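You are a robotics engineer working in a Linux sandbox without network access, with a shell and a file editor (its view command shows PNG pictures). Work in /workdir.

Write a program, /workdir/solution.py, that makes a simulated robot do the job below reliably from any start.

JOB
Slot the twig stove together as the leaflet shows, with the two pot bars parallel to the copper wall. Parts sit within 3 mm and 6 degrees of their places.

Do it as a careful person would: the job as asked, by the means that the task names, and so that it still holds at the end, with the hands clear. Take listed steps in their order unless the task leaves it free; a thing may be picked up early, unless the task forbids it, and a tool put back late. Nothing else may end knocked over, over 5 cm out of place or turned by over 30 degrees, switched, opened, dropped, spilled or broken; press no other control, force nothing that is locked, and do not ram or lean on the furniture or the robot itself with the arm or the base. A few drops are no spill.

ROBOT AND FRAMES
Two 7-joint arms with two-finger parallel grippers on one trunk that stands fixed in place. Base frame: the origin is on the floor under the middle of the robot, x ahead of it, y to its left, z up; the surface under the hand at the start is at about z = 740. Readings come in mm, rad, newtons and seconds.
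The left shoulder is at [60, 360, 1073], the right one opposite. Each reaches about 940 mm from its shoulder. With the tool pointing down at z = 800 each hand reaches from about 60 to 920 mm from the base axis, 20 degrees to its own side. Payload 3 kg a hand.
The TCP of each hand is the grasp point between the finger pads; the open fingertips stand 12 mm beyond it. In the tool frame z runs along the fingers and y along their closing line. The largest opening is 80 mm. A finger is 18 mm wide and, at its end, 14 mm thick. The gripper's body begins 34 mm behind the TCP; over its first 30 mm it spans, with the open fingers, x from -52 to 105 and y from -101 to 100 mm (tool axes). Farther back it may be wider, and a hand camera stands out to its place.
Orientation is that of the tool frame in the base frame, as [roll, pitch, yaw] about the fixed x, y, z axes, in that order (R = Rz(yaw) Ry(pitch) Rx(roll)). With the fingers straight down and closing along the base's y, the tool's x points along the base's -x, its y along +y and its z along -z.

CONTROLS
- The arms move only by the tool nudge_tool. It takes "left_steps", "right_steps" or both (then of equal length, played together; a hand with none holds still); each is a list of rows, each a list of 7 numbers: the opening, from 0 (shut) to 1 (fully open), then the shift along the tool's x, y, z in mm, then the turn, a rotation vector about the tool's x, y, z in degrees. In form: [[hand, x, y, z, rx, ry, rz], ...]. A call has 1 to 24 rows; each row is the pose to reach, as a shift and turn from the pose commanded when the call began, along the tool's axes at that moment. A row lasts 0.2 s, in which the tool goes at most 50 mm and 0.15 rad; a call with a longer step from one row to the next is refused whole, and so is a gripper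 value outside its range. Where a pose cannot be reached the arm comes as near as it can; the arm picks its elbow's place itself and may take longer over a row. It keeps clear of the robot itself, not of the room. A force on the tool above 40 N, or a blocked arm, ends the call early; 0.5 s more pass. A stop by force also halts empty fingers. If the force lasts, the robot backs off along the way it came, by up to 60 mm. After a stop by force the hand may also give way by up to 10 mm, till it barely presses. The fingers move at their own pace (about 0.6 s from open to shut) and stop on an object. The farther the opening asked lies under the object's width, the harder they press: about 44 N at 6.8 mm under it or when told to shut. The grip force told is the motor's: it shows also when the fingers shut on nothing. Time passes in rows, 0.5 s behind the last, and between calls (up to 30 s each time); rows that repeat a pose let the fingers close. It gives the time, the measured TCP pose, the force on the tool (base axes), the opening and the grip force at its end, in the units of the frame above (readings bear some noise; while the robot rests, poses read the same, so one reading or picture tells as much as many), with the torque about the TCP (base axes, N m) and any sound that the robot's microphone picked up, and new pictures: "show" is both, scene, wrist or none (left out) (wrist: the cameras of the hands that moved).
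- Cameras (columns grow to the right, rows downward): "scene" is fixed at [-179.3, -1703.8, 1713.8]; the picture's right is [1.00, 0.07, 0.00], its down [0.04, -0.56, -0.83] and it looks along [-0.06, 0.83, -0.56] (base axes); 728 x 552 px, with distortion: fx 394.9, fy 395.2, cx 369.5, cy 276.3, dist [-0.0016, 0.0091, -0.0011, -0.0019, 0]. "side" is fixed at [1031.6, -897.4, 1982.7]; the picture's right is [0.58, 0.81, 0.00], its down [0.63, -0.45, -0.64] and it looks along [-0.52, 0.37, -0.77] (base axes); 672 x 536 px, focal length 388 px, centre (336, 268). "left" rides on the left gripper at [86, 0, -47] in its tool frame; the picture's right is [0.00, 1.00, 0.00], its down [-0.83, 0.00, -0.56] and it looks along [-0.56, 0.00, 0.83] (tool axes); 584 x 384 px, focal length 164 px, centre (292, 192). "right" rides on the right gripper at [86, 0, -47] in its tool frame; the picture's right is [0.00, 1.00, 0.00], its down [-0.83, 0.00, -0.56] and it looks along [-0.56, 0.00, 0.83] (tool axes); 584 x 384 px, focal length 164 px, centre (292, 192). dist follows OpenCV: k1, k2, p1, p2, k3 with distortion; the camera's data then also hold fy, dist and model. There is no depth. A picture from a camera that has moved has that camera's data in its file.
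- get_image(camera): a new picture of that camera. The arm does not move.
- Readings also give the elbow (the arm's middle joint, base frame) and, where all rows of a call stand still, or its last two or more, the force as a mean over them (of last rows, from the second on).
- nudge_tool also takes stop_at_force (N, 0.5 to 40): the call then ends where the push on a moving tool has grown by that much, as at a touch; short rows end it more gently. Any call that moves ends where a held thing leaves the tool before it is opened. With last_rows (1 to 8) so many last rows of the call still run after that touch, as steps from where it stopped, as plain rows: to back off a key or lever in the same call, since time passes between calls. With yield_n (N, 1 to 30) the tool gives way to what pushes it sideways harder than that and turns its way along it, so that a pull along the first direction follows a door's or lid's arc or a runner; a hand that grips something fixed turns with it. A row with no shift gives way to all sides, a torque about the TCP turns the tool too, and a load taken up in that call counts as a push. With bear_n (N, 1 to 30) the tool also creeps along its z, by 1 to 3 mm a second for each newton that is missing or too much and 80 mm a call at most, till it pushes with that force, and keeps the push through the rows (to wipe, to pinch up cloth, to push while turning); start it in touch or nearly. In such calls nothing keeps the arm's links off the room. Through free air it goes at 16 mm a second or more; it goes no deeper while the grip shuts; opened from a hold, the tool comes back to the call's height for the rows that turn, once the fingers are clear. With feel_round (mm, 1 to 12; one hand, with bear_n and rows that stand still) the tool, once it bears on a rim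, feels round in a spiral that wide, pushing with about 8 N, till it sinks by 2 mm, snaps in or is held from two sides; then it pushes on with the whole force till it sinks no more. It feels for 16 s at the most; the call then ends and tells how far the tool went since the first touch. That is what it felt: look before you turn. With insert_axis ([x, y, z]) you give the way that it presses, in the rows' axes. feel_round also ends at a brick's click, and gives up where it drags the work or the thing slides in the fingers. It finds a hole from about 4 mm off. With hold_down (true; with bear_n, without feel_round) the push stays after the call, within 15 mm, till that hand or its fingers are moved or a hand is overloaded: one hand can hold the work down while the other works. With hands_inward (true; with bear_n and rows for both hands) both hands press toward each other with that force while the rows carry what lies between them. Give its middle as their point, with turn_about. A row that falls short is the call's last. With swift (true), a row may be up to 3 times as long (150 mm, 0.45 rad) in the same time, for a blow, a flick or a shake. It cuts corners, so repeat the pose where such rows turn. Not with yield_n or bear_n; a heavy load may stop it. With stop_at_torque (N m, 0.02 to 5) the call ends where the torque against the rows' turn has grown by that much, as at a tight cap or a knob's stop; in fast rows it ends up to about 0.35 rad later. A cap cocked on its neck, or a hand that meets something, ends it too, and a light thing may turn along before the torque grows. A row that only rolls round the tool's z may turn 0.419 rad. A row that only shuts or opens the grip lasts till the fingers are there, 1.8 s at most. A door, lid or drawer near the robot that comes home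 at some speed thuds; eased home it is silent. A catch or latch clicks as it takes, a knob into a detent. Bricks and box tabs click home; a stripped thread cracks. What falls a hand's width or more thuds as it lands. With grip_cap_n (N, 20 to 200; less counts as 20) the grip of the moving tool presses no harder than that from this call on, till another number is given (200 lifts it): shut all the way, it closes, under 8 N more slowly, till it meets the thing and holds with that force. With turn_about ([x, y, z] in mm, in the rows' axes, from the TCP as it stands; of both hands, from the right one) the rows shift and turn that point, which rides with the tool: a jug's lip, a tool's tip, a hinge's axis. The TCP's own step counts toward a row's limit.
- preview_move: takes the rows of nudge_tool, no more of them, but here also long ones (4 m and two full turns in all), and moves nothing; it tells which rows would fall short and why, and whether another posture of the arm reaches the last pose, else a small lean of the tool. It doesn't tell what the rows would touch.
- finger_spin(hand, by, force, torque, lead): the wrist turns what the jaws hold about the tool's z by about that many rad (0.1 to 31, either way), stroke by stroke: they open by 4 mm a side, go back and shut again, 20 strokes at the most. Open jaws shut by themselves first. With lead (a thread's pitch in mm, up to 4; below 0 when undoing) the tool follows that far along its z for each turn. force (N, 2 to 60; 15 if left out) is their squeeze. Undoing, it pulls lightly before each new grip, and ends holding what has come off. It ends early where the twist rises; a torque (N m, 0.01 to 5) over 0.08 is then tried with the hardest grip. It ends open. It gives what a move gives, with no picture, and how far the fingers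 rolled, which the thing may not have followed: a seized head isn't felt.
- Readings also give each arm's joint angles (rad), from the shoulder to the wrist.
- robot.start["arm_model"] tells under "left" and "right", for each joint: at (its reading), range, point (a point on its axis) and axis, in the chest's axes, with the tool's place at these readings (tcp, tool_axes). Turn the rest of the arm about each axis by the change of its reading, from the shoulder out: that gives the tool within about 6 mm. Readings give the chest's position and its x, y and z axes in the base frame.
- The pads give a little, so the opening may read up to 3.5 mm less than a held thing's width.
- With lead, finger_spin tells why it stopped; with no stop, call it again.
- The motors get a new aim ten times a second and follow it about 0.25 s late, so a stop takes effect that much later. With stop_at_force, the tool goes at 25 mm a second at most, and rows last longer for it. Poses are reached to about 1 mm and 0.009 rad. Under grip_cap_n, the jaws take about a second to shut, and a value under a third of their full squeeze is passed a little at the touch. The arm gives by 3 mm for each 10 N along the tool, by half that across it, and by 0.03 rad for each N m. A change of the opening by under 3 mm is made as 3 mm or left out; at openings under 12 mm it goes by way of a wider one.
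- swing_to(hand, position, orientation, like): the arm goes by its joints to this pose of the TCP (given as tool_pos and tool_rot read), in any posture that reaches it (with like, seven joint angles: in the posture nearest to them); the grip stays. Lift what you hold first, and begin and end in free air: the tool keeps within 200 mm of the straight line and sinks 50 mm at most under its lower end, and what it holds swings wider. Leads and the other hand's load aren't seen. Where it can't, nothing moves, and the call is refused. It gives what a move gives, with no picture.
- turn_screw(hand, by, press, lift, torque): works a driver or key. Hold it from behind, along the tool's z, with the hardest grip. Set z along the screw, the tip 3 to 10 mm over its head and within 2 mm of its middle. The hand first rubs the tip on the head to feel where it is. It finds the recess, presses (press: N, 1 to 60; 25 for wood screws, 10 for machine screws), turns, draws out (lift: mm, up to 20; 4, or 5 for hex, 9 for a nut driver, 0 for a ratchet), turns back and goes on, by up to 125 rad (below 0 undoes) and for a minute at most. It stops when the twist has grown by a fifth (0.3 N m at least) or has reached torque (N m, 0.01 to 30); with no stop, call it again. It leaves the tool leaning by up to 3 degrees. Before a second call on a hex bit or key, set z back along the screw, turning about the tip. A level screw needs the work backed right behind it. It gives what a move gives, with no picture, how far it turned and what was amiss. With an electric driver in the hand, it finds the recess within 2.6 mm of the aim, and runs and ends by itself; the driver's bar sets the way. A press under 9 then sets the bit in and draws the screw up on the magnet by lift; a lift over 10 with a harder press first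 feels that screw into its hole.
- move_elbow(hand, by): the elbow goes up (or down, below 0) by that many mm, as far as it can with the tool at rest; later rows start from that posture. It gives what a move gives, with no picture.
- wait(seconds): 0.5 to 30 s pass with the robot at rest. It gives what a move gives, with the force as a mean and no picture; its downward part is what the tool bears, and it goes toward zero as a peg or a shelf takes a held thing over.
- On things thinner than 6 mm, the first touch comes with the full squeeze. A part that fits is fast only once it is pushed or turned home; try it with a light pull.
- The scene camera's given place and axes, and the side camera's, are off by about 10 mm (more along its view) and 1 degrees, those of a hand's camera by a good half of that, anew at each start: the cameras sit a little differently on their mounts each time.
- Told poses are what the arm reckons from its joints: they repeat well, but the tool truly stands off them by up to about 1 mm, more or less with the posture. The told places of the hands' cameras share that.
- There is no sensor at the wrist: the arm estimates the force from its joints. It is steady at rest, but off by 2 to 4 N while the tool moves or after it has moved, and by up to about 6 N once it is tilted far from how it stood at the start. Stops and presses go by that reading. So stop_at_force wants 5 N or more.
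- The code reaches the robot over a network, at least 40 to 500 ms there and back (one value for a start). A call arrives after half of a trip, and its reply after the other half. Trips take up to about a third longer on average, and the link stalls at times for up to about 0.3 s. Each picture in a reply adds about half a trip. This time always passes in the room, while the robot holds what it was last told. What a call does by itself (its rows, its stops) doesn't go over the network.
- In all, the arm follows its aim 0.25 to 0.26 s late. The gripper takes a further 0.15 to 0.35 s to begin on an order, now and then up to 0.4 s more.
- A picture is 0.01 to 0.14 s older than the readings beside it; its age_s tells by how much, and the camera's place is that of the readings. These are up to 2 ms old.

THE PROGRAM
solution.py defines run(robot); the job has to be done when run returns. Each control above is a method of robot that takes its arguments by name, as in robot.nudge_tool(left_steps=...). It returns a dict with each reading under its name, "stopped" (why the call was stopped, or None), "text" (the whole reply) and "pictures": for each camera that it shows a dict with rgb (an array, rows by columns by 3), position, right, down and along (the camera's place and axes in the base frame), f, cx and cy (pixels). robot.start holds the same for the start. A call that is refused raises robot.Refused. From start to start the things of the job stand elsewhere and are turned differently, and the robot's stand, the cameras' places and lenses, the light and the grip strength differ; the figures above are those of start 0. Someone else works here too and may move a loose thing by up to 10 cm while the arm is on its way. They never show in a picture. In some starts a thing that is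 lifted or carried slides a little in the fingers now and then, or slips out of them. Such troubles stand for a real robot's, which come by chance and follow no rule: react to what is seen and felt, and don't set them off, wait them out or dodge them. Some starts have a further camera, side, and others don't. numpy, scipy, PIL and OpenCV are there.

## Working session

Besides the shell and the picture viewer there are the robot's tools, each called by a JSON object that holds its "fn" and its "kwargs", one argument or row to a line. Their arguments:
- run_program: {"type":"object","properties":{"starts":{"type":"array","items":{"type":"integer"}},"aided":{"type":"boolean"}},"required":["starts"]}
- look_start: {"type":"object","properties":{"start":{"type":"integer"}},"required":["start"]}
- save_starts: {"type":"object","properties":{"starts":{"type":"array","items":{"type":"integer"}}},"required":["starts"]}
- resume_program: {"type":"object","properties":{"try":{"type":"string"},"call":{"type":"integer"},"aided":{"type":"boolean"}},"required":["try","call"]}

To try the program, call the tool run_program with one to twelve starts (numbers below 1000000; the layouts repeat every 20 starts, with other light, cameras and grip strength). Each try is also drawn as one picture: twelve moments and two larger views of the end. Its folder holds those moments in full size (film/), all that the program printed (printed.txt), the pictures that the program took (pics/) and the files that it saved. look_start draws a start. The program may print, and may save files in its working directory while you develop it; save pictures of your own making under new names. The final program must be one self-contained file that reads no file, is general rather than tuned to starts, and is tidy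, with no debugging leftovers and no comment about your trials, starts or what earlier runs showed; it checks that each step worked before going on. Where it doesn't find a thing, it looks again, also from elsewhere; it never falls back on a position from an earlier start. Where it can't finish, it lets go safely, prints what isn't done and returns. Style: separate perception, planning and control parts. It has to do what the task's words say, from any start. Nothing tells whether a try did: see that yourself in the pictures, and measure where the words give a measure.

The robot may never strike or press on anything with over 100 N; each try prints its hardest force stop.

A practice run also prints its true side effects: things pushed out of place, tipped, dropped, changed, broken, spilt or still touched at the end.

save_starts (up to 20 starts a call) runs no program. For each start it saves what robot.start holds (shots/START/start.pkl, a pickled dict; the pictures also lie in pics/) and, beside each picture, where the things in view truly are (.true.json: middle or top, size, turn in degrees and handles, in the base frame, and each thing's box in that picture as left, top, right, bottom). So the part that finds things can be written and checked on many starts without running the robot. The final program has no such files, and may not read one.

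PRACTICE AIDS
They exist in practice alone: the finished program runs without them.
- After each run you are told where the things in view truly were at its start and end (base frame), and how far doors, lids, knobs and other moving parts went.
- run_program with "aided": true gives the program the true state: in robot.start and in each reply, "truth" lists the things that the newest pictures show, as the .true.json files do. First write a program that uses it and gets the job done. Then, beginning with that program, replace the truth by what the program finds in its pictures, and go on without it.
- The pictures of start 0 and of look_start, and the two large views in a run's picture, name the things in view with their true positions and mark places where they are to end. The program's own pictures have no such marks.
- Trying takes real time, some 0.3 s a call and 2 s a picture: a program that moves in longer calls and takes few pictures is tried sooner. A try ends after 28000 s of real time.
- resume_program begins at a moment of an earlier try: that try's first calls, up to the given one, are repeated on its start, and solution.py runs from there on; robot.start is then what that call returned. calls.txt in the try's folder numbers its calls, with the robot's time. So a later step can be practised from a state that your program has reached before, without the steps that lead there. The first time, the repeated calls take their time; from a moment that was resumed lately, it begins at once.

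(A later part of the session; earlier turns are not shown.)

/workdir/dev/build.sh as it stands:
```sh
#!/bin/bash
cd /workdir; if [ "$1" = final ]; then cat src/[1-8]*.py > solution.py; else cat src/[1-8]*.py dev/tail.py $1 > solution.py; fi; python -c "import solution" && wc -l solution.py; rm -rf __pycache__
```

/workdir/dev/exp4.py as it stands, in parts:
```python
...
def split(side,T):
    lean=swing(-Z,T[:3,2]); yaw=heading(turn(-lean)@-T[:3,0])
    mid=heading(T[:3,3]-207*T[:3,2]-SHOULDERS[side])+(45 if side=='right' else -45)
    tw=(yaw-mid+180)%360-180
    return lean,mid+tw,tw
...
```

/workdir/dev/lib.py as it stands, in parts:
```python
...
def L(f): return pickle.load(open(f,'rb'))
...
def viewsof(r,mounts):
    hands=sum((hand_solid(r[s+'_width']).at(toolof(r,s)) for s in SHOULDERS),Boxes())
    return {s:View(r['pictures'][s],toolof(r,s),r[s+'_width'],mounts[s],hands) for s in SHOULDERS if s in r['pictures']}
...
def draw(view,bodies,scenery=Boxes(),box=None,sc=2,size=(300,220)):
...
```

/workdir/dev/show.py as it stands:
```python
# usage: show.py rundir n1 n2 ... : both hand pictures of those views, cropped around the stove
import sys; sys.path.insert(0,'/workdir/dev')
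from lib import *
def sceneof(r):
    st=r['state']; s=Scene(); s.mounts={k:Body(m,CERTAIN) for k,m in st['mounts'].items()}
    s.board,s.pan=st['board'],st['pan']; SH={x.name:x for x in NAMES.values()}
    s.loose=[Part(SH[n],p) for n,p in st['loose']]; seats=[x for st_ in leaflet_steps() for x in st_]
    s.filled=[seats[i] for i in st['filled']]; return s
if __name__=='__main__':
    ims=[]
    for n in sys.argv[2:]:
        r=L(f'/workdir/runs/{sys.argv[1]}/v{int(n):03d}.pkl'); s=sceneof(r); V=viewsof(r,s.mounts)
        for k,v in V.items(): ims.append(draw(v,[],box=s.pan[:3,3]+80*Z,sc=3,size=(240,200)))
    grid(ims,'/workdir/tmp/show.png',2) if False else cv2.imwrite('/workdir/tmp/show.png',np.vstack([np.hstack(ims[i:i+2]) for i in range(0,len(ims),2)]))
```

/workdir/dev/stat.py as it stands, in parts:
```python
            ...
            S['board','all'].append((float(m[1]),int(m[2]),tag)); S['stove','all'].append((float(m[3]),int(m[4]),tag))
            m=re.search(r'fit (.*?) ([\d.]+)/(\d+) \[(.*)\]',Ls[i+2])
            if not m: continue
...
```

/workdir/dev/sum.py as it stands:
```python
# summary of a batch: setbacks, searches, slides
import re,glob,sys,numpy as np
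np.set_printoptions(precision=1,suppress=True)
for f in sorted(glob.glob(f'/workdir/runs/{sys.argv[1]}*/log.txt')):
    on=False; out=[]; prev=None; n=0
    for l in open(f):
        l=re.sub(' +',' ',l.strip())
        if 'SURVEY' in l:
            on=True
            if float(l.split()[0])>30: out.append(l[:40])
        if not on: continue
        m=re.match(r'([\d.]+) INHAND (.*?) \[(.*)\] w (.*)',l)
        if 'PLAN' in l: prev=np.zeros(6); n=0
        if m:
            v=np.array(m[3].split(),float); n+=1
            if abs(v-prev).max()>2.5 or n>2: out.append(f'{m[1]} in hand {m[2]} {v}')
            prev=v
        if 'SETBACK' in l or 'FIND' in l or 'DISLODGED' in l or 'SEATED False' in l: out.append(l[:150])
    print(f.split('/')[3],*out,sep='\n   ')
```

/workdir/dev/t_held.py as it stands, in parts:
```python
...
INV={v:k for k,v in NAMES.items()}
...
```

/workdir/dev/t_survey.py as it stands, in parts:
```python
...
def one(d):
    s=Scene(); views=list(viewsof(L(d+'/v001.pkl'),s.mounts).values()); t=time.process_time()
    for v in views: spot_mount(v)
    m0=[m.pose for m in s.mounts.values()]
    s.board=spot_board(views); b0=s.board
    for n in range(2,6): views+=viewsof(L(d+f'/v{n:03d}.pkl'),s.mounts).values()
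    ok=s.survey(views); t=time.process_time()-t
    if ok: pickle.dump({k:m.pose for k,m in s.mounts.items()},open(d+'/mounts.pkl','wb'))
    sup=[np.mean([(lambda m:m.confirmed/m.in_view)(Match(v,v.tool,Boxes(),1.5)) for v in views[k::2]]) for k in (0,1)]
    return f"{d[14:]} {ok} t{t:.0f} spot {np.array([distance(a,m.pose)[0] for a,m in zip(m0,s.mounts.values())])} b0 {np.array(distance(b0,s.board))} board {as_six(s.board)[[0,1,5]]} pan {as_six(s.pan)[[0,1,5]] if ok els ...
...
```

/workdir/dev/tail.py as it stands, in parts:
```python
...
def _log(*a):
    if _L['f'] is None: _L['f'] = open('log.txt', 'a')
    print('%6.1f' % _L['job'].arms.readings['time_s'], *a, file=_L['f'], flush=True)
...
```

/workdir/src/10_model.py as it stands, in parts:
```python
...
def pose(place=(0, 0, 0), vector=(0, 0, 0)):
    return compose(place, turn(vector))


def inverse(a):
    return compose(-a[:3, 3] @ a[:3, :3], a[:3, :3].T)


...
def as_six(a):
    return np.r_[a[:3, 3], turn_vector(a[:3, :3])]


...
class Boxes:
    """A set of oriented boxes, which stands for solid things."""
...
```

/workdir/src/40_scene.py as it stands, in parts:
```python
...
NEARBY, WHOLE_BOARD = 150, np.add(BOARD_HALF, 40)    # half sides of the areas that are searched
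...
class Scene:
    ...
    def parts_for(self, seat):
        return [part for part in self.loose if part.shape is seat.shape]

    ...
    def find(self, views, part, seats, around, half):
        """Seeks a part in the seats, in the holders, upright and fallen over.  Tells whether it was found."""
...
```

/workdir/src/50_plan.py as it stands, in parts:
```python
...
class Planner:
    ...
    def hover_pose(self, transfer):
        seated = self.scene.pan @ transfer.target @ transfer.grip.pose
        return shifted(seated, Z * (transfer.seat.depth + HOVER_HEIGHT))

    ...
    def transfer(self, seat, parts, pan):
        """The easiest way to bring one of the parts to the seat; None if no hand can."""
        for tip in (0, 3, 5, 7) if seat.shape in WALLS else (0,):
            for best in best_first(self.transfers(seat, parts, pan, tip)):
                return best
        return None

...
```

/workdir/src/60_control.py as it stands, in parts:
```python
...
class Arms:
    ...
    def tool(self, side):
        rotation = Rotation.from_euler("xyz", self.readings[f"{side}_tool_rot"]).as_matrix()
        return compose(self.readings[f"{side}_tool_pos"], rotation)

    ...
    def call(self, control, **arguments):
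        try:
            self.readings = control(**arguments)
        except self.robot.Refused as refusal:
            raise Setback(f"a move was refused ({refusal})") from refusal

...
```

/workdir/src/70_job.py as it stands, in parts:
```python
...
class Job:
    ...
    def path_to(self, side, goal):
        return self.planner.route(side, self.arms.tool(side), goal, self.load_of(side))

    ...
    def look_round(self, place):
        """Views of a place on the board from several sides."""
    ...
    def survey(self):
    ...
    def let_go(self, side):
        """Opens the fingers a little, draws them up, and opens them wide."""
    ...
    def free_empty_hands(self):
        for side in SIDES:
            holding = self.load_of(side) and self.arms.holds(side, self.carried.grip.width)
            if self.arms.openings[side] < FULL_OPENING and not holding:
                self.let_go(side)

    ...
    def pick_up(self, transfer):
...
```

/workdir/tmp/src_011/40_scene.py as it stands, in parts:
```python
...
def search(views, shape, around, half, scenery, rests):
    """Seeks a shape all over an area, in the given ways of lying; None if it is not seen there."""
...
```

```bash
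cd /workdir; grep -l "left the tool" runs/*/printed.txt; for d in $(grep -l "left the tool" runs/*/printed.txt | xargs -n1 dirname); do echo == $d; grep -B3 -m1 "left the tool" $d/log.txt | cut -c1-135; done; for r in 009 010 011 012; do python dev/sum.py $r | grep -E "start|in hand" | awk '/start/{s=$1;next}{print s,$0}' | awk -F'[][]' '{split($2,a," "); if (a[3]>2.9 || a[3]<-2.9) print}' ; done
```

```text
runs/006_start15/printed.txt
runs/011_start38/printed.txt
runs/012_start21/printed.txt
runs/012_start38/printed.txt
== runs/006_start15
== runs/011_start38
 416.9   mv r 2   [ 778.1 -354.4  816.3] err [-0.44  0.51 -0.73] 0.1 w 21.8 F [-0.2, -0.3, -0.4] j [ 0.14  0.86 -0.17  1.45  0.17  0.86
 419.3   mv r 4 9.0  [ 779.  -355.4  777.6] err [ 0.46 -0.49  0.57] 0.2 w 21.8 F [0.1, -0.3, 1.1] j [ 0.13  0.94 -0.15  1.42  0.18  0.8
 421.1   mv r 3   [ 778.9 -355.3  777.6] err [-0.1  0.1  0. ] 0.0 w 3.5 F [0.0, -0.7, 0.9] j [ 0.13  0.94 -0.15  1.42  0.18  0.82 -0.09
 422.6 SETBACK in send stopped in row 2 (right hand): the held thing left the tool; the commanded pose is now the measured one
== runs/012_start21
 364.7   mv l 5 9.0  [878.1 359.8 820.1] err [-0.06  0.01 -0.29] 0.3 w 29.7 F [1.3, 1.0, -0.5] j [-0.09  1.28  0.22  0.69 -0.24  1.1  -
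 366.4   mv l 3   [878.7 359.8 820.6] err [0.6 0.  0.5] 0.3 w 1.8 F [10.1, 1.2, -0.4] j [-0.09  1.28  0.22  0.67 -0.24  1.11 -1.51] ey 
 367.9   mv l 2 20.0  [878.  360.1 837.2] err [-0.7  0.3 -1.4] 0.2 w 1.8 F [1.0, -0.4, -2.2] j [-0.09  1.24  0.22  0.71 -0.24  1.12 -1.
 369.7 SETBACK in send stopped in row 5 (left hand): the held thing left the tool; the commanded pose is now the measured one
== runs/012_start38
 387.0   mv r 5 9.0  [ 808.7 -299.8  766.5] err [-0.04 -0.17 -0.06] 0.2 w 20.7 F [0.3, -0.2, 0.5] j [ 0.15  1.06 -0.1   1.21  0.12  0.8
 388.9   mv r 3   [ 808.8 -299.8  766.9] err [0.1 0.  0.4] 0.2 w 2.3 F [0.2, 0.4, 0.3] j [ 0.15  1.06 -0.1   1.21  0.12  0.88 -0.01] ey
 390.4   mv r 2 20.0  [ 808.7 -299.9  784. ] err [-0.1 -0.1 -0.9] 0.3 w 2.3 F [-2.3, 0.2, -4.4] j [ 0.15  1.03 -0.11  1.22  0.11  0.9  
 393.1 SETBACK in send stopped in row 8 (right hand): the held thing left the tool; the commanded pose is now the measured one
010_start22    311.0 in hand vented wall [ 2.8  0.2 11.6  0.1  1.4 -0.2]
010_start23    106.7 in hand corner post [-8.5 -0.1 -6.  -0.1 -0.2 -0.4]
010_start23    109.4 in hand corner post [-6.9 -0.2 -5.5 -0.1 -1.1 -0.3]
010_start23    116.2 in hand corner post [-8.  -0.2 -7.1 -0.2 -0.1 -0.4]
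010_start23    118.9 in hand corner post [ -6.6  -0.3 -13.4  -0.2  -4.7  -0.3]
010_start23    121.8 in hand corner post [ -4.   -0.3 -17.2  -0.1  -8.2  -0.3]
010_start26    121.2 in hand corner post [-2.8 -0.3 13.6  0.1  0.5 -0.1]
010_start26    198.7 in hand corner post [10.8  0.3 -3.   0.6 -7.3 -0.4]
010_start27    408.5 in hand pot bar [-1.9 -0.4 -3.   0.   0.7  0.2]
010_start35    57.5 in hand fire basket [-7.   0.3 13.3 -0.1 -9.8 -0.1]
010_start35    59.4 in hand fire basket [-4.7  0.9 16.4  0.4  5.   0.2]
010_start35    61.5 in hand fire basket [-3.8  0.7 16.6  0.   3.9  0. ]
010_start39    124.3 in hand corner post [-0.7  0.   3.5 -0.2 -0.4 -0.1]
011_start15    357.3 in hand copper wall [-2.2 -0.3  3.1 -0.4  0.5  0.1]
011_start30    517.4 in hand pot bar [ 0.3 -0.2 -3.5  0.3  0.9  0.1]
011_start41    403.9 in hand top frame [-0.8 -0.1  4.3 -0.9  0.2 -0. ]
012_start15    64.0 in hand fire basket [-5.8  0.1 18.5  0.3  2.6  0.2]
012_start30    527.9 in hand pot bar [-1.2 -0.1 -3.5  0.3  4.5  0. ]grep: runs/006_start15/log.txt: No such file or directory
```

```bash
cd /workdir; cat dev/t_held.py | head -50; ls runs/012_start38 | head -8; tail -5 runs/012_start21/calls.txt | cut -c1-200
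```

```text
import sys; sys.path.insert(0,'/workdir/dev')
from show import *
MID={POST:56,BASKET:17,VENTED_WALL:40.8,COPPER_WALL:40.8,FRAME:9.3,BAR:11.8}
INV={v:k for k,v in NAMES.items()}
def cases(pat):
    for d in sorted(glob.glob(f'/workdir/runs/{pat}')):
        for f in sorted(glob.glob(d+'/v*.pkl')):
            r=L(f)
            if r['state']['carried']: yield f,r
def true_of(r,shape,near):
    T=[t for s in r['truths'].values() for t in (s or []) if t['name']==INV[shape]]
    return min(T,key=lambda t:np.linalg.norm(t['centre']-near)) if T else None
if __name__=='__main__':
  n=0;prev=None
  for f,r in cases(sys.argv[1]):
    side,i,grip=r['state']['carried']; s=sceneof(r); part=s.loose[i]; tool=toolof(r,side)
    nom=apply(tool@inverse(grip),[0,0,MID[part.shape]]); t=true_of(r,part.shape,nom)
    first=np.allclose(r['state']['in_hand'],inverse(grip)); n+=first
    d=t['centre']-nom
    if np.linalg.norm(d-(0 if first else prev))>2: print(f[18:],'FIRST' if first else '     ',part.shape.name,d,'tilt',t['tilt'],'tooltilt',round(np.degrees(np.arccos(-tool[2,2]))))
    prev=d
  print(n,'carries')
calls.txt
film
film.png
log.txt
pics
printed.txt
solution.py
v001.pkl
209 386.7 s get_image
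210 390.4 s nudge_tool
211 390.6 s get_image
212 402.5 s nudge_tool
213 404.4 s nudge_tool
```

```bash
cd /workdir; grep -A45 -m1 "left the tool" runs/012_start38/log.txt | grep -v " mv " | cut -c1-120 | head -34; cat > dev/showt.py <<'EOF'
# usage: showt.py run x,y,z n... : hand pictures around a point
import sys; sys.path.insert(0,'/workdir/dev')
from show import *
ims=[]
for a in sys.argv[1:]:
    run,p,ns=a.split(':'); p=np.array(eval(p),float)
    for n in eval(ns+','):
        r=L(f'/workdir/runs/{run}/v{int(n):03d}.pkl'); s=sceneof(r)
        for k,v in viewsof(r,s.mounts).items(): ims.append(draw(v,[],box=p,sc=2,size=(240,180)))
    T=[t for x in r['truths'].values() for t in (x or [])]
    if T: t=min(T,key=lambda t:np.linalg.norm(t['centre']-p)); print({k:v for k,v in t.items() if k!='box'})
while len(ims)%3: ims.append(ims[0]*0)
cv2.imwrite('/workdir/tmp/show.png',np.vstack([np.hstack(ims[i:i+3]) for i in range(0,len(ims),3)]))
EOF
grep -A45 -m1 "left the tool" runs/012_start21/log.txt | grep -E "views|FIND" | head -4
```

```text
 393.1 SETBACK in send stopped in row 8 (right hand): the held thing left the tool; the commanded pose is now the measur
 406.7 views 35
 406.7     fit board 0.69/124  | stove 0.85/159 [ 0.17  0.38 -0.13  0.13  0.07  0.02] tools 0.4/0.04
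 411.5 views 36
 411.5     fit board 0.74/194  | stove 0.75/120 [ 0.51 -0.72  0.04  0.03 -0.   -0.07] tools 0.4/0.07
 414.6 views 37
 414.6     fit board 0.70/174  | stove 0.78/97 [-0.06 -0.96 -0.14  0.   -0.03  0.03] tools 0.5/0.06
 414.6     fit top frame 0.23/82 [-1.28 -0.02 -2.55 -0.31 -3.11  1.1 ]
 414.6     fit top frame 0.43/95 [-1.23 -0.39 -3.51  5.4   0.45 -0.41]
 414.6     fit top frame 0.41/275 [ 8.27 -0.48  5.21  6.08 -0.4   1.65]
 414.6     fit top frame 0.26/131 [-0.04 -0.18 -0.14  0.75  3.45 -0.5 ]
 414.6     fit top frame 0.29/124 [-1.58 -2.57 -0.53 -6.04  0.65 -2.62]
 414.6     fit top frame 0.38/252 [ 3.31  5.49 10.28  2.66  1.34 11.83]
 414.6     fit top frame 0.22/244 [-1.81  2.66 -1.26  2.87 -7.19  1.63]
 414.6     fit top frame 0.19/266 [-1.31 -3.56  1.94 -2.37  2.2  -0.33]
 414.6     fit top frame 0.26/249 [ 1.89  0.37  1.1  -1.33 -1.13  0.65]
 414.6     fit top frame 0.27/200 [-2.45 -1.55 -0.3  -0.28 -2.33 -2.23]
 414.6    slow find 5.1
 414.6 FIND top frame False [ 802.29 -244.97  893.58   -0.1     0.14  -87.9 ]
 427.5 views 38
 427.5     fit board 0.76/126  | stove 0.80/119 [-0.92  1.05 -0.05 -0.02  0.06  0.21] tools 0.4/0.11
 430.9 views 39
 430.9     fit board 0.80/123  | stove 0.75/136 [ 0.38 -0.29 -0.08 -0.02  0.12 -0.14] tools 0.7/0.06
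 434.8 views 40
 434.8     fit board 0.78/185  | stove 0.71/68 [ 0.43 -0.38 -0.03 -0.06 -0.   -0.05] tools 0.4/0.04
 444.0 views 41
 444.0     fit board 0.88/138  | stove 0.78/137 [ 0.14 -0.51 -0.13  0.08  0.05  0.34] tools 0.5/0.10
 448.3 views 42
 448.3     fit board 0.84/137  | stove 0.82/176 [-0.65  1.49 -0.18  0.01  0.11 -0.27] tools 0.8/0.09
 452.1 views 43
 452.1     fit board 0.84/136  | stove 0.64/76 [-0.17 -0.04  0.02  0.04  0.05 -0.22] tools 1.0/0.07
 382.5 views 33
 386.5 views 34
 390.4 views 35
 390.4 FIND copper wall True [800.04 359.11 762.29  64.55  66.99  72.32]
```

```bash
cd /workdir; python dev/showt.py 012_start38:834,-347,775:35,36,37 012_start21:839,361,764:33,34,35
```

```text
{'name': 'black top frame', 'centre': [834.0, -347.0, 775.0], 'size': [128.0, 128.0, 19.0], 'yaw': -94.0, 'tilt': 13, 'foot_top_z': [746.0, 803.0]}
{'name': 'copper feed wall', 'centre': [839.0, 361.0, 764.0], 'size': [99.0, 2.0, 81.0], 'yaw': -88.0, 'tilt': 90, 'foot_top_z': [763.0, 765.0]}
```

View /workdir/tmp/show.png

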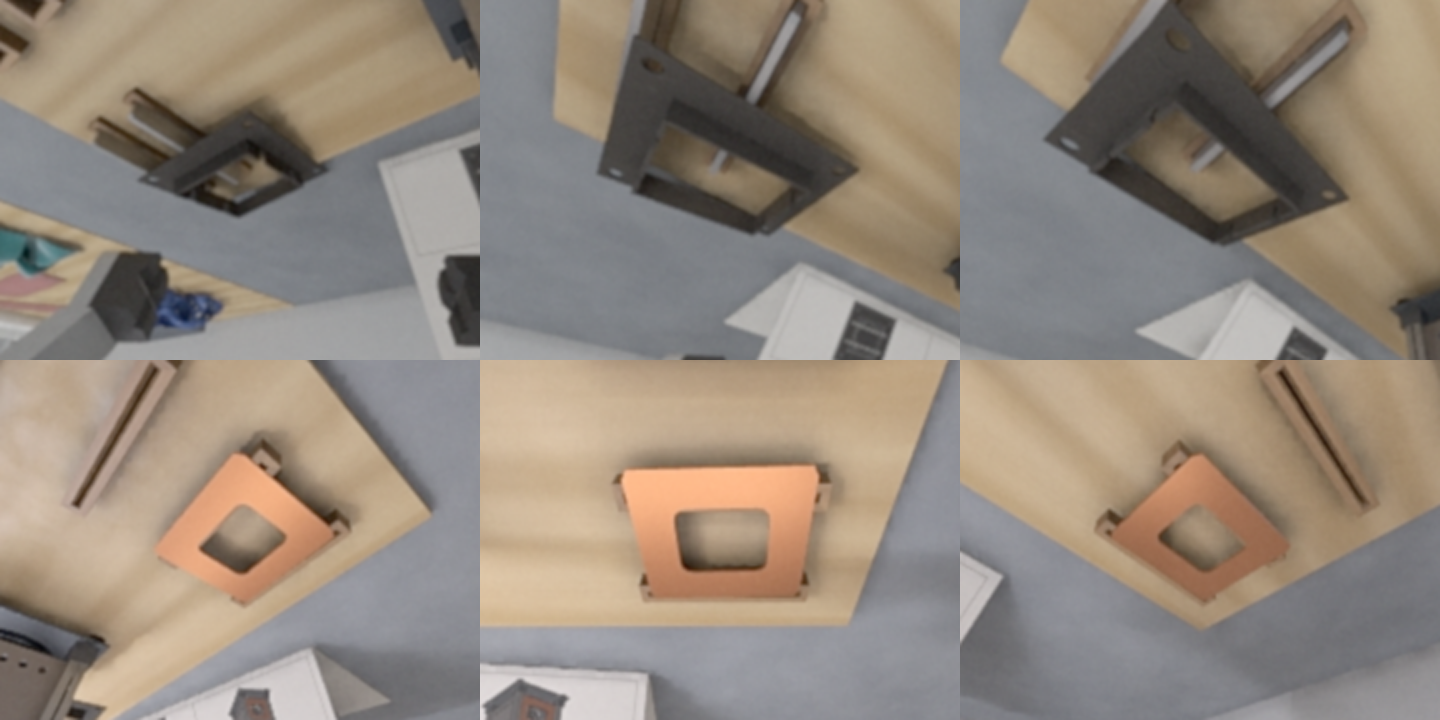

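```bash
cd /workdir; cat > dev/exp5.py <<'EOF'


def _drop(job, t, k):
    side = t.side; A = job.arms
    path = job.path_to(side, job.planner.hover_pose(t))[:k + 2]
    origin = inverse(A.tool(side)); A.pressing.clear()
    rows = [[(min(80, t.grip.width + 5) if i >= len(path) - 2 else 0) / 80, *as_six(origin @ p).tolist()] for i, p in enumerate(path)]
    A.call(A.robot.nudge_tool, **{side + '_steps': rows})
    _log('DROP', t.part.shape.name, k, (A.tool(side) @ job.in_hand)[:3, 3])

def _assemble(job):
    job.survey()
    rng = np.random.default_rng(int(abs(job.arms.robot.start['left_tool_pos'][0] * 1000)))
    S = job.scene
    high = Boxes.highest
    Boxes.highest = lambda b: max(high(b), 871) if len(b.centres) > 60 else high(b)
    done = []
    for seat in job.seats:
        try:
            t = job.planner.transfer(seat, [p for p in S.parts_for(seat) if p not in done], S.pan)
            done.append(t.part)
            job.post_lookout = lambda t: None
            job.pick_up(t)
            _drop(job, t, rng.integers(2, 11))
            job.let_go(t.side)
            views = job.look_round(t.part.pose)
            if not S.find(views, t.part, [seat], t.part.pose, NEARBY): S.loose.remove(t.part)
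            job.astray = None
        except Exception as e:
            _log('EXC', repr(e))
            job.free_empty_hands(); job.astray = None
Job.assemble = _assemble
EOF
dev/build.sh dev/exp5.py
```

```text
1722 solution.py
```

{"fn": "run_program", "kwargs": {
  "starts": [6,9,12,14],
  "aided": true
}}

```text
start 6: the program ran to its end; ended at 540 s after 269 calls; force stops 0; side effects: twig wall0 was dropped, not set down; twig bar1 was dropped, not set down; twig post0 was dropped, not set down; twig basket was dropped, not set down; twig feed was dropped, not set down; twig wall2 was dropped, not set down; picture: runs/013_start6/film.png
truly, at the start (base frame, mm): black fire basket middle [628.0, 181.0, 766.0], turned -102.0 degrees; grooved corner post middle [534.0, -105.0, 805.0], turned -90.0 degrees; grooved corner post middle [534.0, -165.0, 805.0], turned -90.0 degrees; grooved corner post middle [534.0, -225.0, 805.0], turned -90.0 degrees; grooved corner post middle [534.0, -285.0, 805.0], turned -90.0 degrees; vented stove wall middle [540.0, 310.0, 790.0], turned -90.0 degrees; vented stove wall middle [605.0, 310.0, 790.0], turned -90.0 degrees; vented stove wall middle [670.0, 310.0, 790.0], turned -90.0 degrees; copper feed wall middle [734.0, 310.0, 790.0], turned -90.0 degrees; black top frame middle [667.0, -139.0, 758.0], turned -81.0 degrees; pot bar middle [679.0, -255.0, 761.0], turned 0.0 degrees; pot bar middle [679.0, -310.0, 761.0], turned 0.0 degrees; square ash pan middle [654.0, 30.0, 765.0], turned -90.0 degrees; twig stove board middle [629.0, 30.0, 751.0], turned -90.0 degrees; twig stove leaflet middle [914.0, -75.0, 873.0], turned -87.0 degrees
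truly, at the end (base frame, mm): black fire basket middle [628.0, 181.0, 766.0], turned -102.0 degrees; grooved corner post middle [666.0, -59.0, 757.0], turned -93.0 degrees; grooved corner post middle [563.0, -79.0, 757.0], turned -13.0 degrees; grooved corner post middle [534.0, -225.0, 805.0], turned -88.0 degrees; grooved corner post middle [533.0, -285.0, 805.0], turned -90.0 degrees; vented stove wall middle [502.0, 290.0, 756.0], turned 159.0 degrees; vented stove wall middle [604.0, 311.0, 790.0], turned -90.0 degrees; vented stove wall middle [669.0, 310.0, 790.0], turned -90.0 degrees; copper feed wall middle [733.0, 310.0, 790.0], turned -90.0 degrees; black top frame middle [662.0, -68.0, 779.0], turned -90.0 degrees; pot bar middle [676.0, -224.0, 751.0], turned 4.0 degrees; pot bar middle [655.0, -232.0, 757.0], turned 38.0 degrees
Not done; not in place: fire basket, corner post, corner post, corner post, corner post, vented wall, vented wall, vented wall, copper wall, top frame, pot bar, pot bar

start 9: the program ran to its end; ended at 515 s after 282 calls; force stops 0; side effects: twig basket was dropped, not set down; twig wall0 was dropped, not set down; twig bar0 was dropped, not set down; twig bar1 was dropped, not set down; twig post2 was dropped, not set down; twig frame was dropped, not set down; picture: runs/013_start9/film.png
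truly, at the start (base frame, mm): black fire basket middle [525.0, 6.0, 766.0], turned 84.0 degrees; grooved corner post middle [584.0, -205.0, 805.0], turned -90.0 degrees; grooved corner post middle [584.0, -265.0, 805.0], turned -90.0 degrees; grooved corner post middle [584.0, -325.0, 805.0], turned -90.0 degrees; grooved corner post middle [584.0, -385.0, 805.0], turned -90.0 degrees; vented stove wall middle [590.0, 210.0, 790.0], turned -90.0 degrees; vented stove wall middle [655.0, 210.0, 790.0], turned -90.0 degrees; vented stove wall middle [720.0, 210.0, 790.0], turned -90.0 degrees; copper feed wall middle [784.0, 210.0, 790.0], turned -90.0 degrees; black top frame middle [729.0, -245.0, 758.0], turned -90.0 degrees; pot bar middle [729.0, -355.0, 761.0], turned 0.0 degrees; pot bar middle [729.0, -410.0, 761.0], turned 0.0 degrees; square ash pan middle [704.0, -70.0, 765.0], turned -90.0 degrees; twig stove board middle [679.0, -70.0, 751.0], turned -90.0 degrees
truly, at the end (base frame, mm): black fire basket middle [547.0, 8.0, 766.0], turned 84.0 degrees; grooved corner post middle [584.0, -204.0, 805.0], turned -91.0 degrees; grooved corner post middle [619.0, -188.0, 805.0], turned -90.0 degrees; grooved corner post middle [606.0, -235.0, 805.0], turned -91.0 degrees; grooved corner post middle [584.0, -385.0, 805.0], turned -87.0 degrees; vented stove wall middle [591.0, 211.0, 790.0], turned -90.0 degrees; vented stove wall middle [656.0, 209.0, 790.0], turned -90.0 degrees; vented stove wall middle [719.0, 210.0, 790.0], turned -90.0 degrees; copper feed wall middle [786.0, 210.0, 790.0], turned -90.0 degrees; black top frame middle [715.0, -161.0, 781.0], turned -90.0 degrees; pot bar middle [730.0, -355.0, 761.0], turned 0.0 degrees; pot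 bar middle [730.0, -410.0, 761.0], turned 0.0 degrees
Not done; not in place: fire basket, corner post, corner post, corner post, corner post, vented wall, vented wall, vented wall, copper wall, top frame, pot bar, pot bar

start 12: the program ran to its end; ended at 556 s after 262 calls; force stops 0; side effects: twig bar0 was dropped, not set down; twig frame was dropped, not set down; twig basket was dropped, not set down; twig bar1 was dropped, not set down; twig post2 was dropped, not set down; twig post3 was dropped, not set down; picture: runs/013_start12/film.png
truly, at the start (base frame, mm): black fire basket middle [610.0, 61.0, 766.0], turned -122.0 degrees; grooved corner post middle [634.0, -55.0, 805.0], turned -90.0 degrees; grooved corner post middle [634.0, -115.0, 805.0], turned -90.0 degrees; grooved corner post middle [634.0, -175.0, 805.0], turned -90.0 degrees; grooved corner post middle [634.0, -235.0, 805.0], turned -90.0 degrees; vented stove wall middle [640.0, 360.0, 790.0], turned -90.0 degrees; vented stove wall middle [705.0, 360.0, 790.0], turned -90.0 degrees; vented stove wall middle [770.0, 360.0, 790.0], turned -90.0 degrees; copper feed wall middle [834.0, 360.0, 790.0], turned -90.0 degrees; black top frame middle [779.0, -95.0, 758.0], turned -90.0 degrees; pot bar middle [779.0, -205.0, 761.0], turned 0.0 degrees; pot bar middle [779.0, -260.0, 761.0], turned 0.0 degrees; twig stove board middle [729.0, 80.0, 751.0], turned -90.0 degrees; square ash pan middle [754.0, 80.0, 765.0], turned -90.0 degrees
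truly, at the end (base frame, mm): black fire basket middle [610.0, 60.0, 766.0], turned -122.0 degrees; grooved corner post middle [635.0, -55.0, 805.0], turned -90.0 degrees; grooved corner post middle [640.0, -85.0, 805.0], turned -101.0 degrees; grooved corner post middle [634.0, -175.0, 805.0], turned -91.0 degrees; grooved corner post middle [689.0, -121.0, 757.0], turned -37.0 degrees; vented stove wall middle [591.0, 359.0, 750.0], turned -90.0 degrees; vented stove wall middle [702.0, 360.0, 790.0], turned -90.0 degrees; vented stove wall middle [749.0, 300.0, 764.0], turned -106.0 degrees; copper feed wall middle [795.0, 361.0, 765.0], turned -88.0 degrees; black top frame middle [776.0, -43.0, 775.0], turned -88.0 degrees; pot bar middle [778.0, -205.0, 761.0], turned 0.0 degrees; pot bar middle [779.0, -260.0, 761.0], turned 0.0 degrees
Not done; not in place: fire basket, corner post, corner post, corner post, corner post, vented wall, vented wall, vented wall, copper wall, top frame, pot bar, pot bar

start 14: the program ran to its end; ended at 460 s after 230 calls; force stops 0; side effects: twig frame was dropped, not set down; twig bar0 was dropped, not set down; twig post2 was dropped, not set down; twig bar1 was dropped, not set down; twig post1 was dropped, not set down; twig wall1 was dropped, not set down; picture: runs/013_start14/film.png
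truly, at the start (base frame, mm): black fire basket middle [600.0, 294.0, 766.0], turned -45.0 degrees; grooved corner post middle [534.0, -5.0, 805.0], turned -90.0 degrees; grooved corner post middle [534.0, -65.0, 805.0], turned -90.0 degrees; grooved corner post middle [534.0, -125.0, 805.0], turned -90.0 degrees; grooved corner post middle [534.0, -185.0, 805.0], turned -90.0 degrees; vented stove wall middle [540.0, 410.0, 790.0], turned -90.0 degrees; vented stove wall middle [605.0, 410.0, 790.0], turned -90.0 degrees; vented stove wall middle [670.0, 410.0, 790.0], turned -90.0 degrees; copper feed wall middle [734.0, 410.0, 790.0], turned -90.0 degrees; black top frame middle [679.0, -45.0, 758.0], turned -90.0 degrees; pot bar middle [679.0, -155.0, 761.0], turned 0.0 degrees; pot bar middle [679.0, -210.0, 761.0], turned 0.0 degrees; twig stove board middle [629.0, 130.0, 751.0], turned -90.0 degrees; square ash pan middle [654.0, 130.0, 765.0], turned -90.0 degrees
truly, at the end (base frame, mm): black fire basket middle [635.0, 256.0, 766.0], turned -46.0 degrees; grooved corner post middle [534.0, -6.0, 805.0], turned -90.0 degrees; grooved corner post middle [615.0, -24.0, 757.0], turned -92.0 degrees; grooved corner post middle [571.0, 60.0, 757.0], turned -6.0 degrees; grooved corner post middle [533.0, -185.0, 805.0], turned -90.0 degrees; vented stove wall middle [539.0, 411.0, 790.0], turned -90.0 degrees; vented stove wall middle [641.0, 360.0, 778.0], turned -90.0 degrees; vented stove wall middle [671.0, 410.0, 790.0], turned -90.0 degrees; copper feed wall middle [768.0, 382.0, 755.0], turned -90.0 degrees; black top frame middle [682.0, -47.0, 768.0], turned -90.0 degrees; pot bar middle [677.0, -124.0, 762.0], turned -11.0 degrees; pot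 bar middle [678.0, -210.0, 761.0], turned 0.0 degrees
Not done; not in place: fire basket, corner post, corner post, corner post, corner post, vented wall, vented wall, vented wall, copper wall, top frame, pot bar, pot bar
```

```bash
cd /workdir; cat > dev/drops.py <<'EOF'
# the drop cases of the exp5 runs: (dir, view numbers, shape, row, truth)
import sys,re; sys.path.insert(0,'/workdir/dev')
from t_held import *
def drops(pat='013*'):
    out=[]
    for d in sorted(glob.glob('/workdir/runs/'+pat)):
        ns=None
        for l in open(d+'/log.txt'):
            if 'DROP' in l: ns=[]; k=int(re.search(r' (\d+) \[',l)[1])
            elif 'left the tool' in l: ns=[]; k=-1
            elif ' views ' in l and ns is not None: ns.append(int(l.split()[-1]))
            elif 'FIND' in l and ns:
                rs=[L(d+f'/v{n:03d}.pkl') for n in ns]; s=sceneof(rs[-1]); part=s.loose[rs[-1]['state']['astray']]
                before=[t for n in range(1,ns[0]) for x in L(d+f'/v{n:03d}.pkl')['truths'].values() for t in x or [] if t['name']==INV[part.shape]]
                T=[t for r in rs for x in r['truths'].values() for t in x or [] if t['name']==INV[part.shape]]
                new=[t for t in T if all(np.linalg.norm(np.subtract(t['centre'],b['centre']))>6 for b in before)]
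                t=min(new or T,key=lambda t:np.linalg.norm(t['centre'][:2]-part.pose[:2,3]))
                out.append((d,ns,k,t)); ns=None
    return out
if __name__=='__main__':
    D=drops('01[23]*'); pickle.dump(D,open('/workdir/tmp/drops.pkl','wb'))
    for n in sorted({x[3]['name'] for x in D}):
        print(n,[(k,t['tilt'],int(t['centre'][2])) for d,ns,k,t in sorted(D,key=lambda x:x[2]) if t['name']==n])
EOF
python dev/drops.py; grep -h EXC runs/013*/log.txt
```

```text
black fire basket [(4, 0, 766), (5, 0, 766), (6, 0, 766)]
black top frame [(-1, 13, 775), (6, 9, 768), (9, 16, 775), (9, 20, 779), (10, 21, 781)]
copper feed wall [(-1, 90, 764), (2, 89, 765), (3, 1, 790), (3, 3, 790), (7, 110, 755)]
grooved corner post [(2, 0, 805), (2, 0, 805), (2, 0, 805), (2, 0, 805), (3, 0, 805), (3, 0, 805), (4, 0, 805), (6, 0, 805), (6, 0, 805), (7, 75, 771), (7, 0, 805), (8, 90, 757), (8, 90, 757), (8, 0, 805), (8, 0, 805), (10, 90, 757)]
pot bar [(4, 0, 761), (5, 0, 761), (5, 0, 761), (5, 0, 761), (6, 0, 761), (7, 0, 761), (8, 97, 762), (8, 90, 751)]
vented stove wall [(2, 2, 790), (2, 0, 790), (3, 0, 790), (4, 90, 750), (4, 3, 790), (4, 2, 790), (4, 3, 790), (6, 0, 790), (7, 46, 778), (8, 86, 764), (9, 85, 756)]
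  37.3 EXC Setback('the fire basket is not seen where it was')
 291.9 EXC Setback('stopped in row 21 (left hand): the arm was blocked (forearm on something outside); the commanded pose is now the measured one')
```

```bash
cd /workdir; grep -B7 -A2 "EXC.*blocked" runs/013*/log.txt | cut -c9-235 | sed 's/  */ /g'; grep -B4 "EXC.*basket" runs/013*/log.txt | cut -c9-200| sed 's/  */ /g'; grep -B3 "not seen where" runs/012_start30/log.txt | cut -c1-200| sed 's/  */ /g'; python dev/stat.py 012; grep -h redness runs/01[23]*/log.txt | awk '{printf "%s ", $3}'
```

```text
_start9/log.txt- 286.2 fit vented wall 0.27/106 [ 1.96 -1.87 -0.27 -2.27 0.54 1.17]
_start9/log.txt- 286.2 fit vented wall 0.49/141 [-2.27 -2.16 -0.08 -4.51 3.34 3.09]
_start9/log.txt- 286.2 fit vented wall 0.00/0 [ 0.59 0.44 -0.67 -0.38 -0.61 -0.78]
_start9/log.txt- 286.2 fit vented wall 0.83/126 [ 0.32 0.82 -0.78 -0.87 1.62 -0.13]
_start9/log.txt- 286.2 FIND vented wall True [654.87 210.29 748.34 0.6 1.93 -90.16]
_start9/log.txt- 286.2 PLAN vented wall ('left', 20, array([719.05, 210.56, 749.14, 0. , -0.03, -90.04]), array([-0., -0., 0.]))
_start9/log.txt- 291.9 SETBACK in send stopped in row 21 (left hand): the arm was blocked (forearm on something outside); the commanded pose is now the measured one
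_start9/log.txt: 291.9 EXC Setback('stopped in row 21 (left hand): the arm was blocked (forearm on something outside); the commanded pose is now the measured one')
_start9/log.txt- 291.9 PLAN vented wall ('left', 0, array([589.05, 210.65, 749.1 , 0. , -0.03, -90.04]), array([-0., -0., 0.]))
_start9/log.txt- 293.6 elbow left 0.812 0.195
_start14/log.txt- 37.3 views 6
_start14/log.txt- 37.3 fit board 0.89/203 | stove 0.91/131 [-0.45 -1.07 -0.01 0.06 -0.02 -0.18] tools 0.5/0.08 0.9/0.11
_start14/log.txt- 37.3 fit fire basket 0.07/69 [ 2.29 0.76 1.78 -3.99 -2.04 -0.17]
_start14/log.txt- 37.3 SETBACK in pick_up the fire basket is not seen where it was
_start14/log.txt: 37.3 EXC Setback('the fire basket is not seen where it was')
 481.6 views 40
 481.6 fit board 0.89/272 | stove 0.82/125 [-0.17 -0.17 -0.14 -0.01 0.06 0.13] tools 0.2/0.07 0.4/0.07
 481.6 fit pot bar 0.46/21 [-0.43 0.49 -1.66 -0.63 0.12 0.08]
 481.6 SETBACK in pick_up the pot bar is not seen where it was
('board', 'all') 297 [0.51 0.72 0.88] n [ 38. 203.] 012_start21:35 max|d| 
('stove', 'all') 297 [0.   0.71 0.83] n [  0. 179.] 012_start21:35 max|d| 
('copper wall', 'held') 5 [0.76 0.77 0.84] n [112. 140.] 012_start38:32 max|d| [0.96 0.22 1.12 0.14 0.51 0.21]
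('corner post', 'held') 27 [0.59 0.66 0.74] n [ 77. 103.] 012_start21:15 max|d| [0.77 0.23 0.85 0.15 0.6  0.13]
('fire basket', 'held') 8 [0.41 0.43 0.57] n [35. 63.] 012_start31:7 max|d| [0.56 0.16 0.47 0.39 0.62 0.  ]
('pot bar', 'held') 8 [0.69 0.72 0.83] n [75. 81.] 012_start2:42 max|d| [0.86 0.24 1.66 0.34 0.5  0.25]
('top frame', 'held') 4 [0.8  0.81 0.86] n [165.  192.5] 012_start31:36 max|d| [0.14 0.38 0.3  0.4  0.27 0.07]
('vented wall', 'held') 20 [0.61 0.7  0.81] n [ 72.  136.5] 012_start2:23 max|d| [1.06 0.48 2.03 0.29 2.05 0.21]
('copper wall', 'pick') 7 [0.   0.16 0.76] n [ 2. 75.] 012_start21:35 max|d| [0.58 0.25 0.73 0.4  0.43 0.18]
('corner post', 'pick') 24 [0.67 0.68 0.78] n [44.  71.5] 012_start2:13 max|d| [0.92 0.52 0.85 1.47 0.61 0.55]
('fire basket', 'pick') 10 [0.   0.   0.76] n [ 0. 68.] 012_start15:45 max|d| [1.15 0.43 0.61 0.94 5.31 6.11]
('pot bar', 'pick') 10 [0.   0.21 0.62] n [ 0. 45.] 012_start30:43 max|d| [0.67 1.04 1.97 2.53 3.95 1.83]
('top frame', 'pick') 21 [0.12 0.12 0.15] n [ 78. 168.] 012_start38:79 max|d| [1.41 2.32 2.95 1.12 4.41 1.77]
('vented wall', 'pick') 18 [0.52 0.53 0.66] n [63. 74.] 012_start31:29 max|d| [0.87 0.65 1.81 1.41 2.2  1.26]
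('copper wall', 'seated') 5 [0.74 0.76 0.84] n [29. 32.] 012_start2:34 max|d| [0.4  1.75 1.38 0.8  1.26 0.44]
('corner post', 'seated') 24 [0.62 0.65 0.77] n [33.  63.5] 012_start21:19 max|d| [0.66 0.78 0.75 0.5  0.53 0.67]
('fire basket', 'seated') 6 [0.62 0.65 0.79] n [36. 38.] 012_start38:8 max|d| [0.66 1.05 1.48 2.03 1.69 5.48]
('pot bar', 'seated') 8 [0.79 0.8  0.85] n [70.  79.5] 012_start31:40 max|d| [0.99 1.05 1.02 3.2  0.97 0.22]
('top frame', 'seated') 4 [0.74 0.75 0.82] n [128. 150.] 012_start30:36 max|d| [0.24 0.38 0.59 0.26 0.22 0.17]
('vented wall', 'seated') 18 [0.73 0.76 0.84] n [20.  42.5] 012_start2:24 max|d| [0.69 3.1  1.38 2.47 1.33 0.8 ]
0.06 0.07 0.06 0.26 0.04 0.04 0.04 0.20 0.05 0.05 0.06 0.21 0.06 0.06 0.06 0.24 0.07 0.07 0.07 0.25 0.05 0.05 0.05 0.23 0.04 0.03 0.03 0.19 0.05 0.05 0.06 0.23 0.05 0.06 0.06 0.25 0.06 0.06 0.07 0.25 
```

```bash
cd /workdir; grep -E " mv l| elbow" runs/013_start9/log.txt | awk '$1>262 && $1<303' | cut -c1-235 | sed 's/  */ /g'; ls runs/013_start9/film; grep -n "29[0-9]\.. s" runs/013_start9/calls.txt
```

```text
 262.7 mv l 3 [654.6 211.1 965.7] err [0. 0. 0.] 0.1 w 17.6 F [0.1, -1.1, -2.1] j [-0.1 0.3 0.29 1.99 0.37 0.83 -1.65] ey 354
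 264.3 mv l 5 [ 654.3 211. 1010.2] err [-0.3 -0.1 -0.5] 0.1 w 17.6 F [0.5, -0.3, -0.3] j [-0.11 0.24 0.29 1.96 0.36 0.93 -1.62] ey 353
 266.0 mv l 3 [ 654.6 210.7 1030.7] err [ 0.3 -0.3 0.5] 0.1 w 79.8 F [-0.3, -0.4, -1.1] j [-0.11 0.22 0.29 1.93 0.36 0.97 -1.6 ] ey 353
 269.0 elbow right -2.032 -2.215
 276.6 mv l 10 [622.5 321.2 920.8] err [-0.39 0.33 -0.27] 0.1 w 79.8 F [-0.3, 1.2, 0.6] j [-0.17 0.24 0.2 2.21 0.34 0.65 -1.54] ey 369
 282.3 mv l 24 [582.1 166.1 950.7] err [ 0.56 -0.88 -0. ] 0.1 w 79.8 F [0.2, 1.2, 0.1] j [ 0.1 0.14 0.28 2.27 -0.44 0.62 1.26] ey 324
 283.3 mv l 2 [581.1 167.5 921.2] err [-0.44 0.52 0.13] 0.1 w 79.8 F [-0.6, 0.4, 1.1] j [ 0.11 0.2 0.26 2.29 -0.5 0.56 1.32] ey 323
 286.2 mv l 10 [582.1 166.9 921.2] err [ 0.56 -0.08 0.13] 0.1 w 79.8 F [0.5, 0.6, -1.2] j [ 0.12 0.2 0.26 2.28 -0.5 0.56 1.32] ey 323
 293.6 elbow left 0.812 0.195
 296.0 mv l 9 [563.7 210.9 866.4] err [-0.33 0.21 0.31] 0.1 w 79.8 F [0.6, -0.8, -0.4] j [ 0.18 0.27 0.1 2.31 -0.05 0.56 -1.25] ey 322
 298.3 mv l 3 [589.5 212.1 859.8] err [-0.32 0.04 -0.32] 0.2 w 20.3 F [-1.3, 0.7, 0.0] j [ 0.16 0.34 0.1 2.23 -0.03 0.57 -1.28] ey 322
 300.5 mv l 4 9.0 [590.1 211.8 821.1] err [ 0.28 -0.26 0.98] 0.4 w 20.3 F [1.4, 0.2, 1.7] j [ 0.17 0.43 0.1 2.21 -0.04 0.51 -1.27] ey 317
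 302.1 mv l 3 [590. 211.8 821.2] err [-0.1 0. 0.1] 0.1 w 1.8 F [0.7, 0.1, 1.9] j [ 0.17 0.43 0.1 2.21 -0.04 0.51 -1.27] ey 317
00_0s.png
01_48s.png
02_67s.png
03_91s.png
04_118s.png
05_152s.png
06_183s.png
07_233s.png
08_282s.png
09_354s.png
10_419s.png
11_515s.png
144:144 291.9 s nudge_tool
145:145 293.6 s move_elbow
146:146 296.0 s nudge_tool
147:147 296.1 s get_image
148:148 296.3 s get_image
149:149 298.3 s nudge_tool
```

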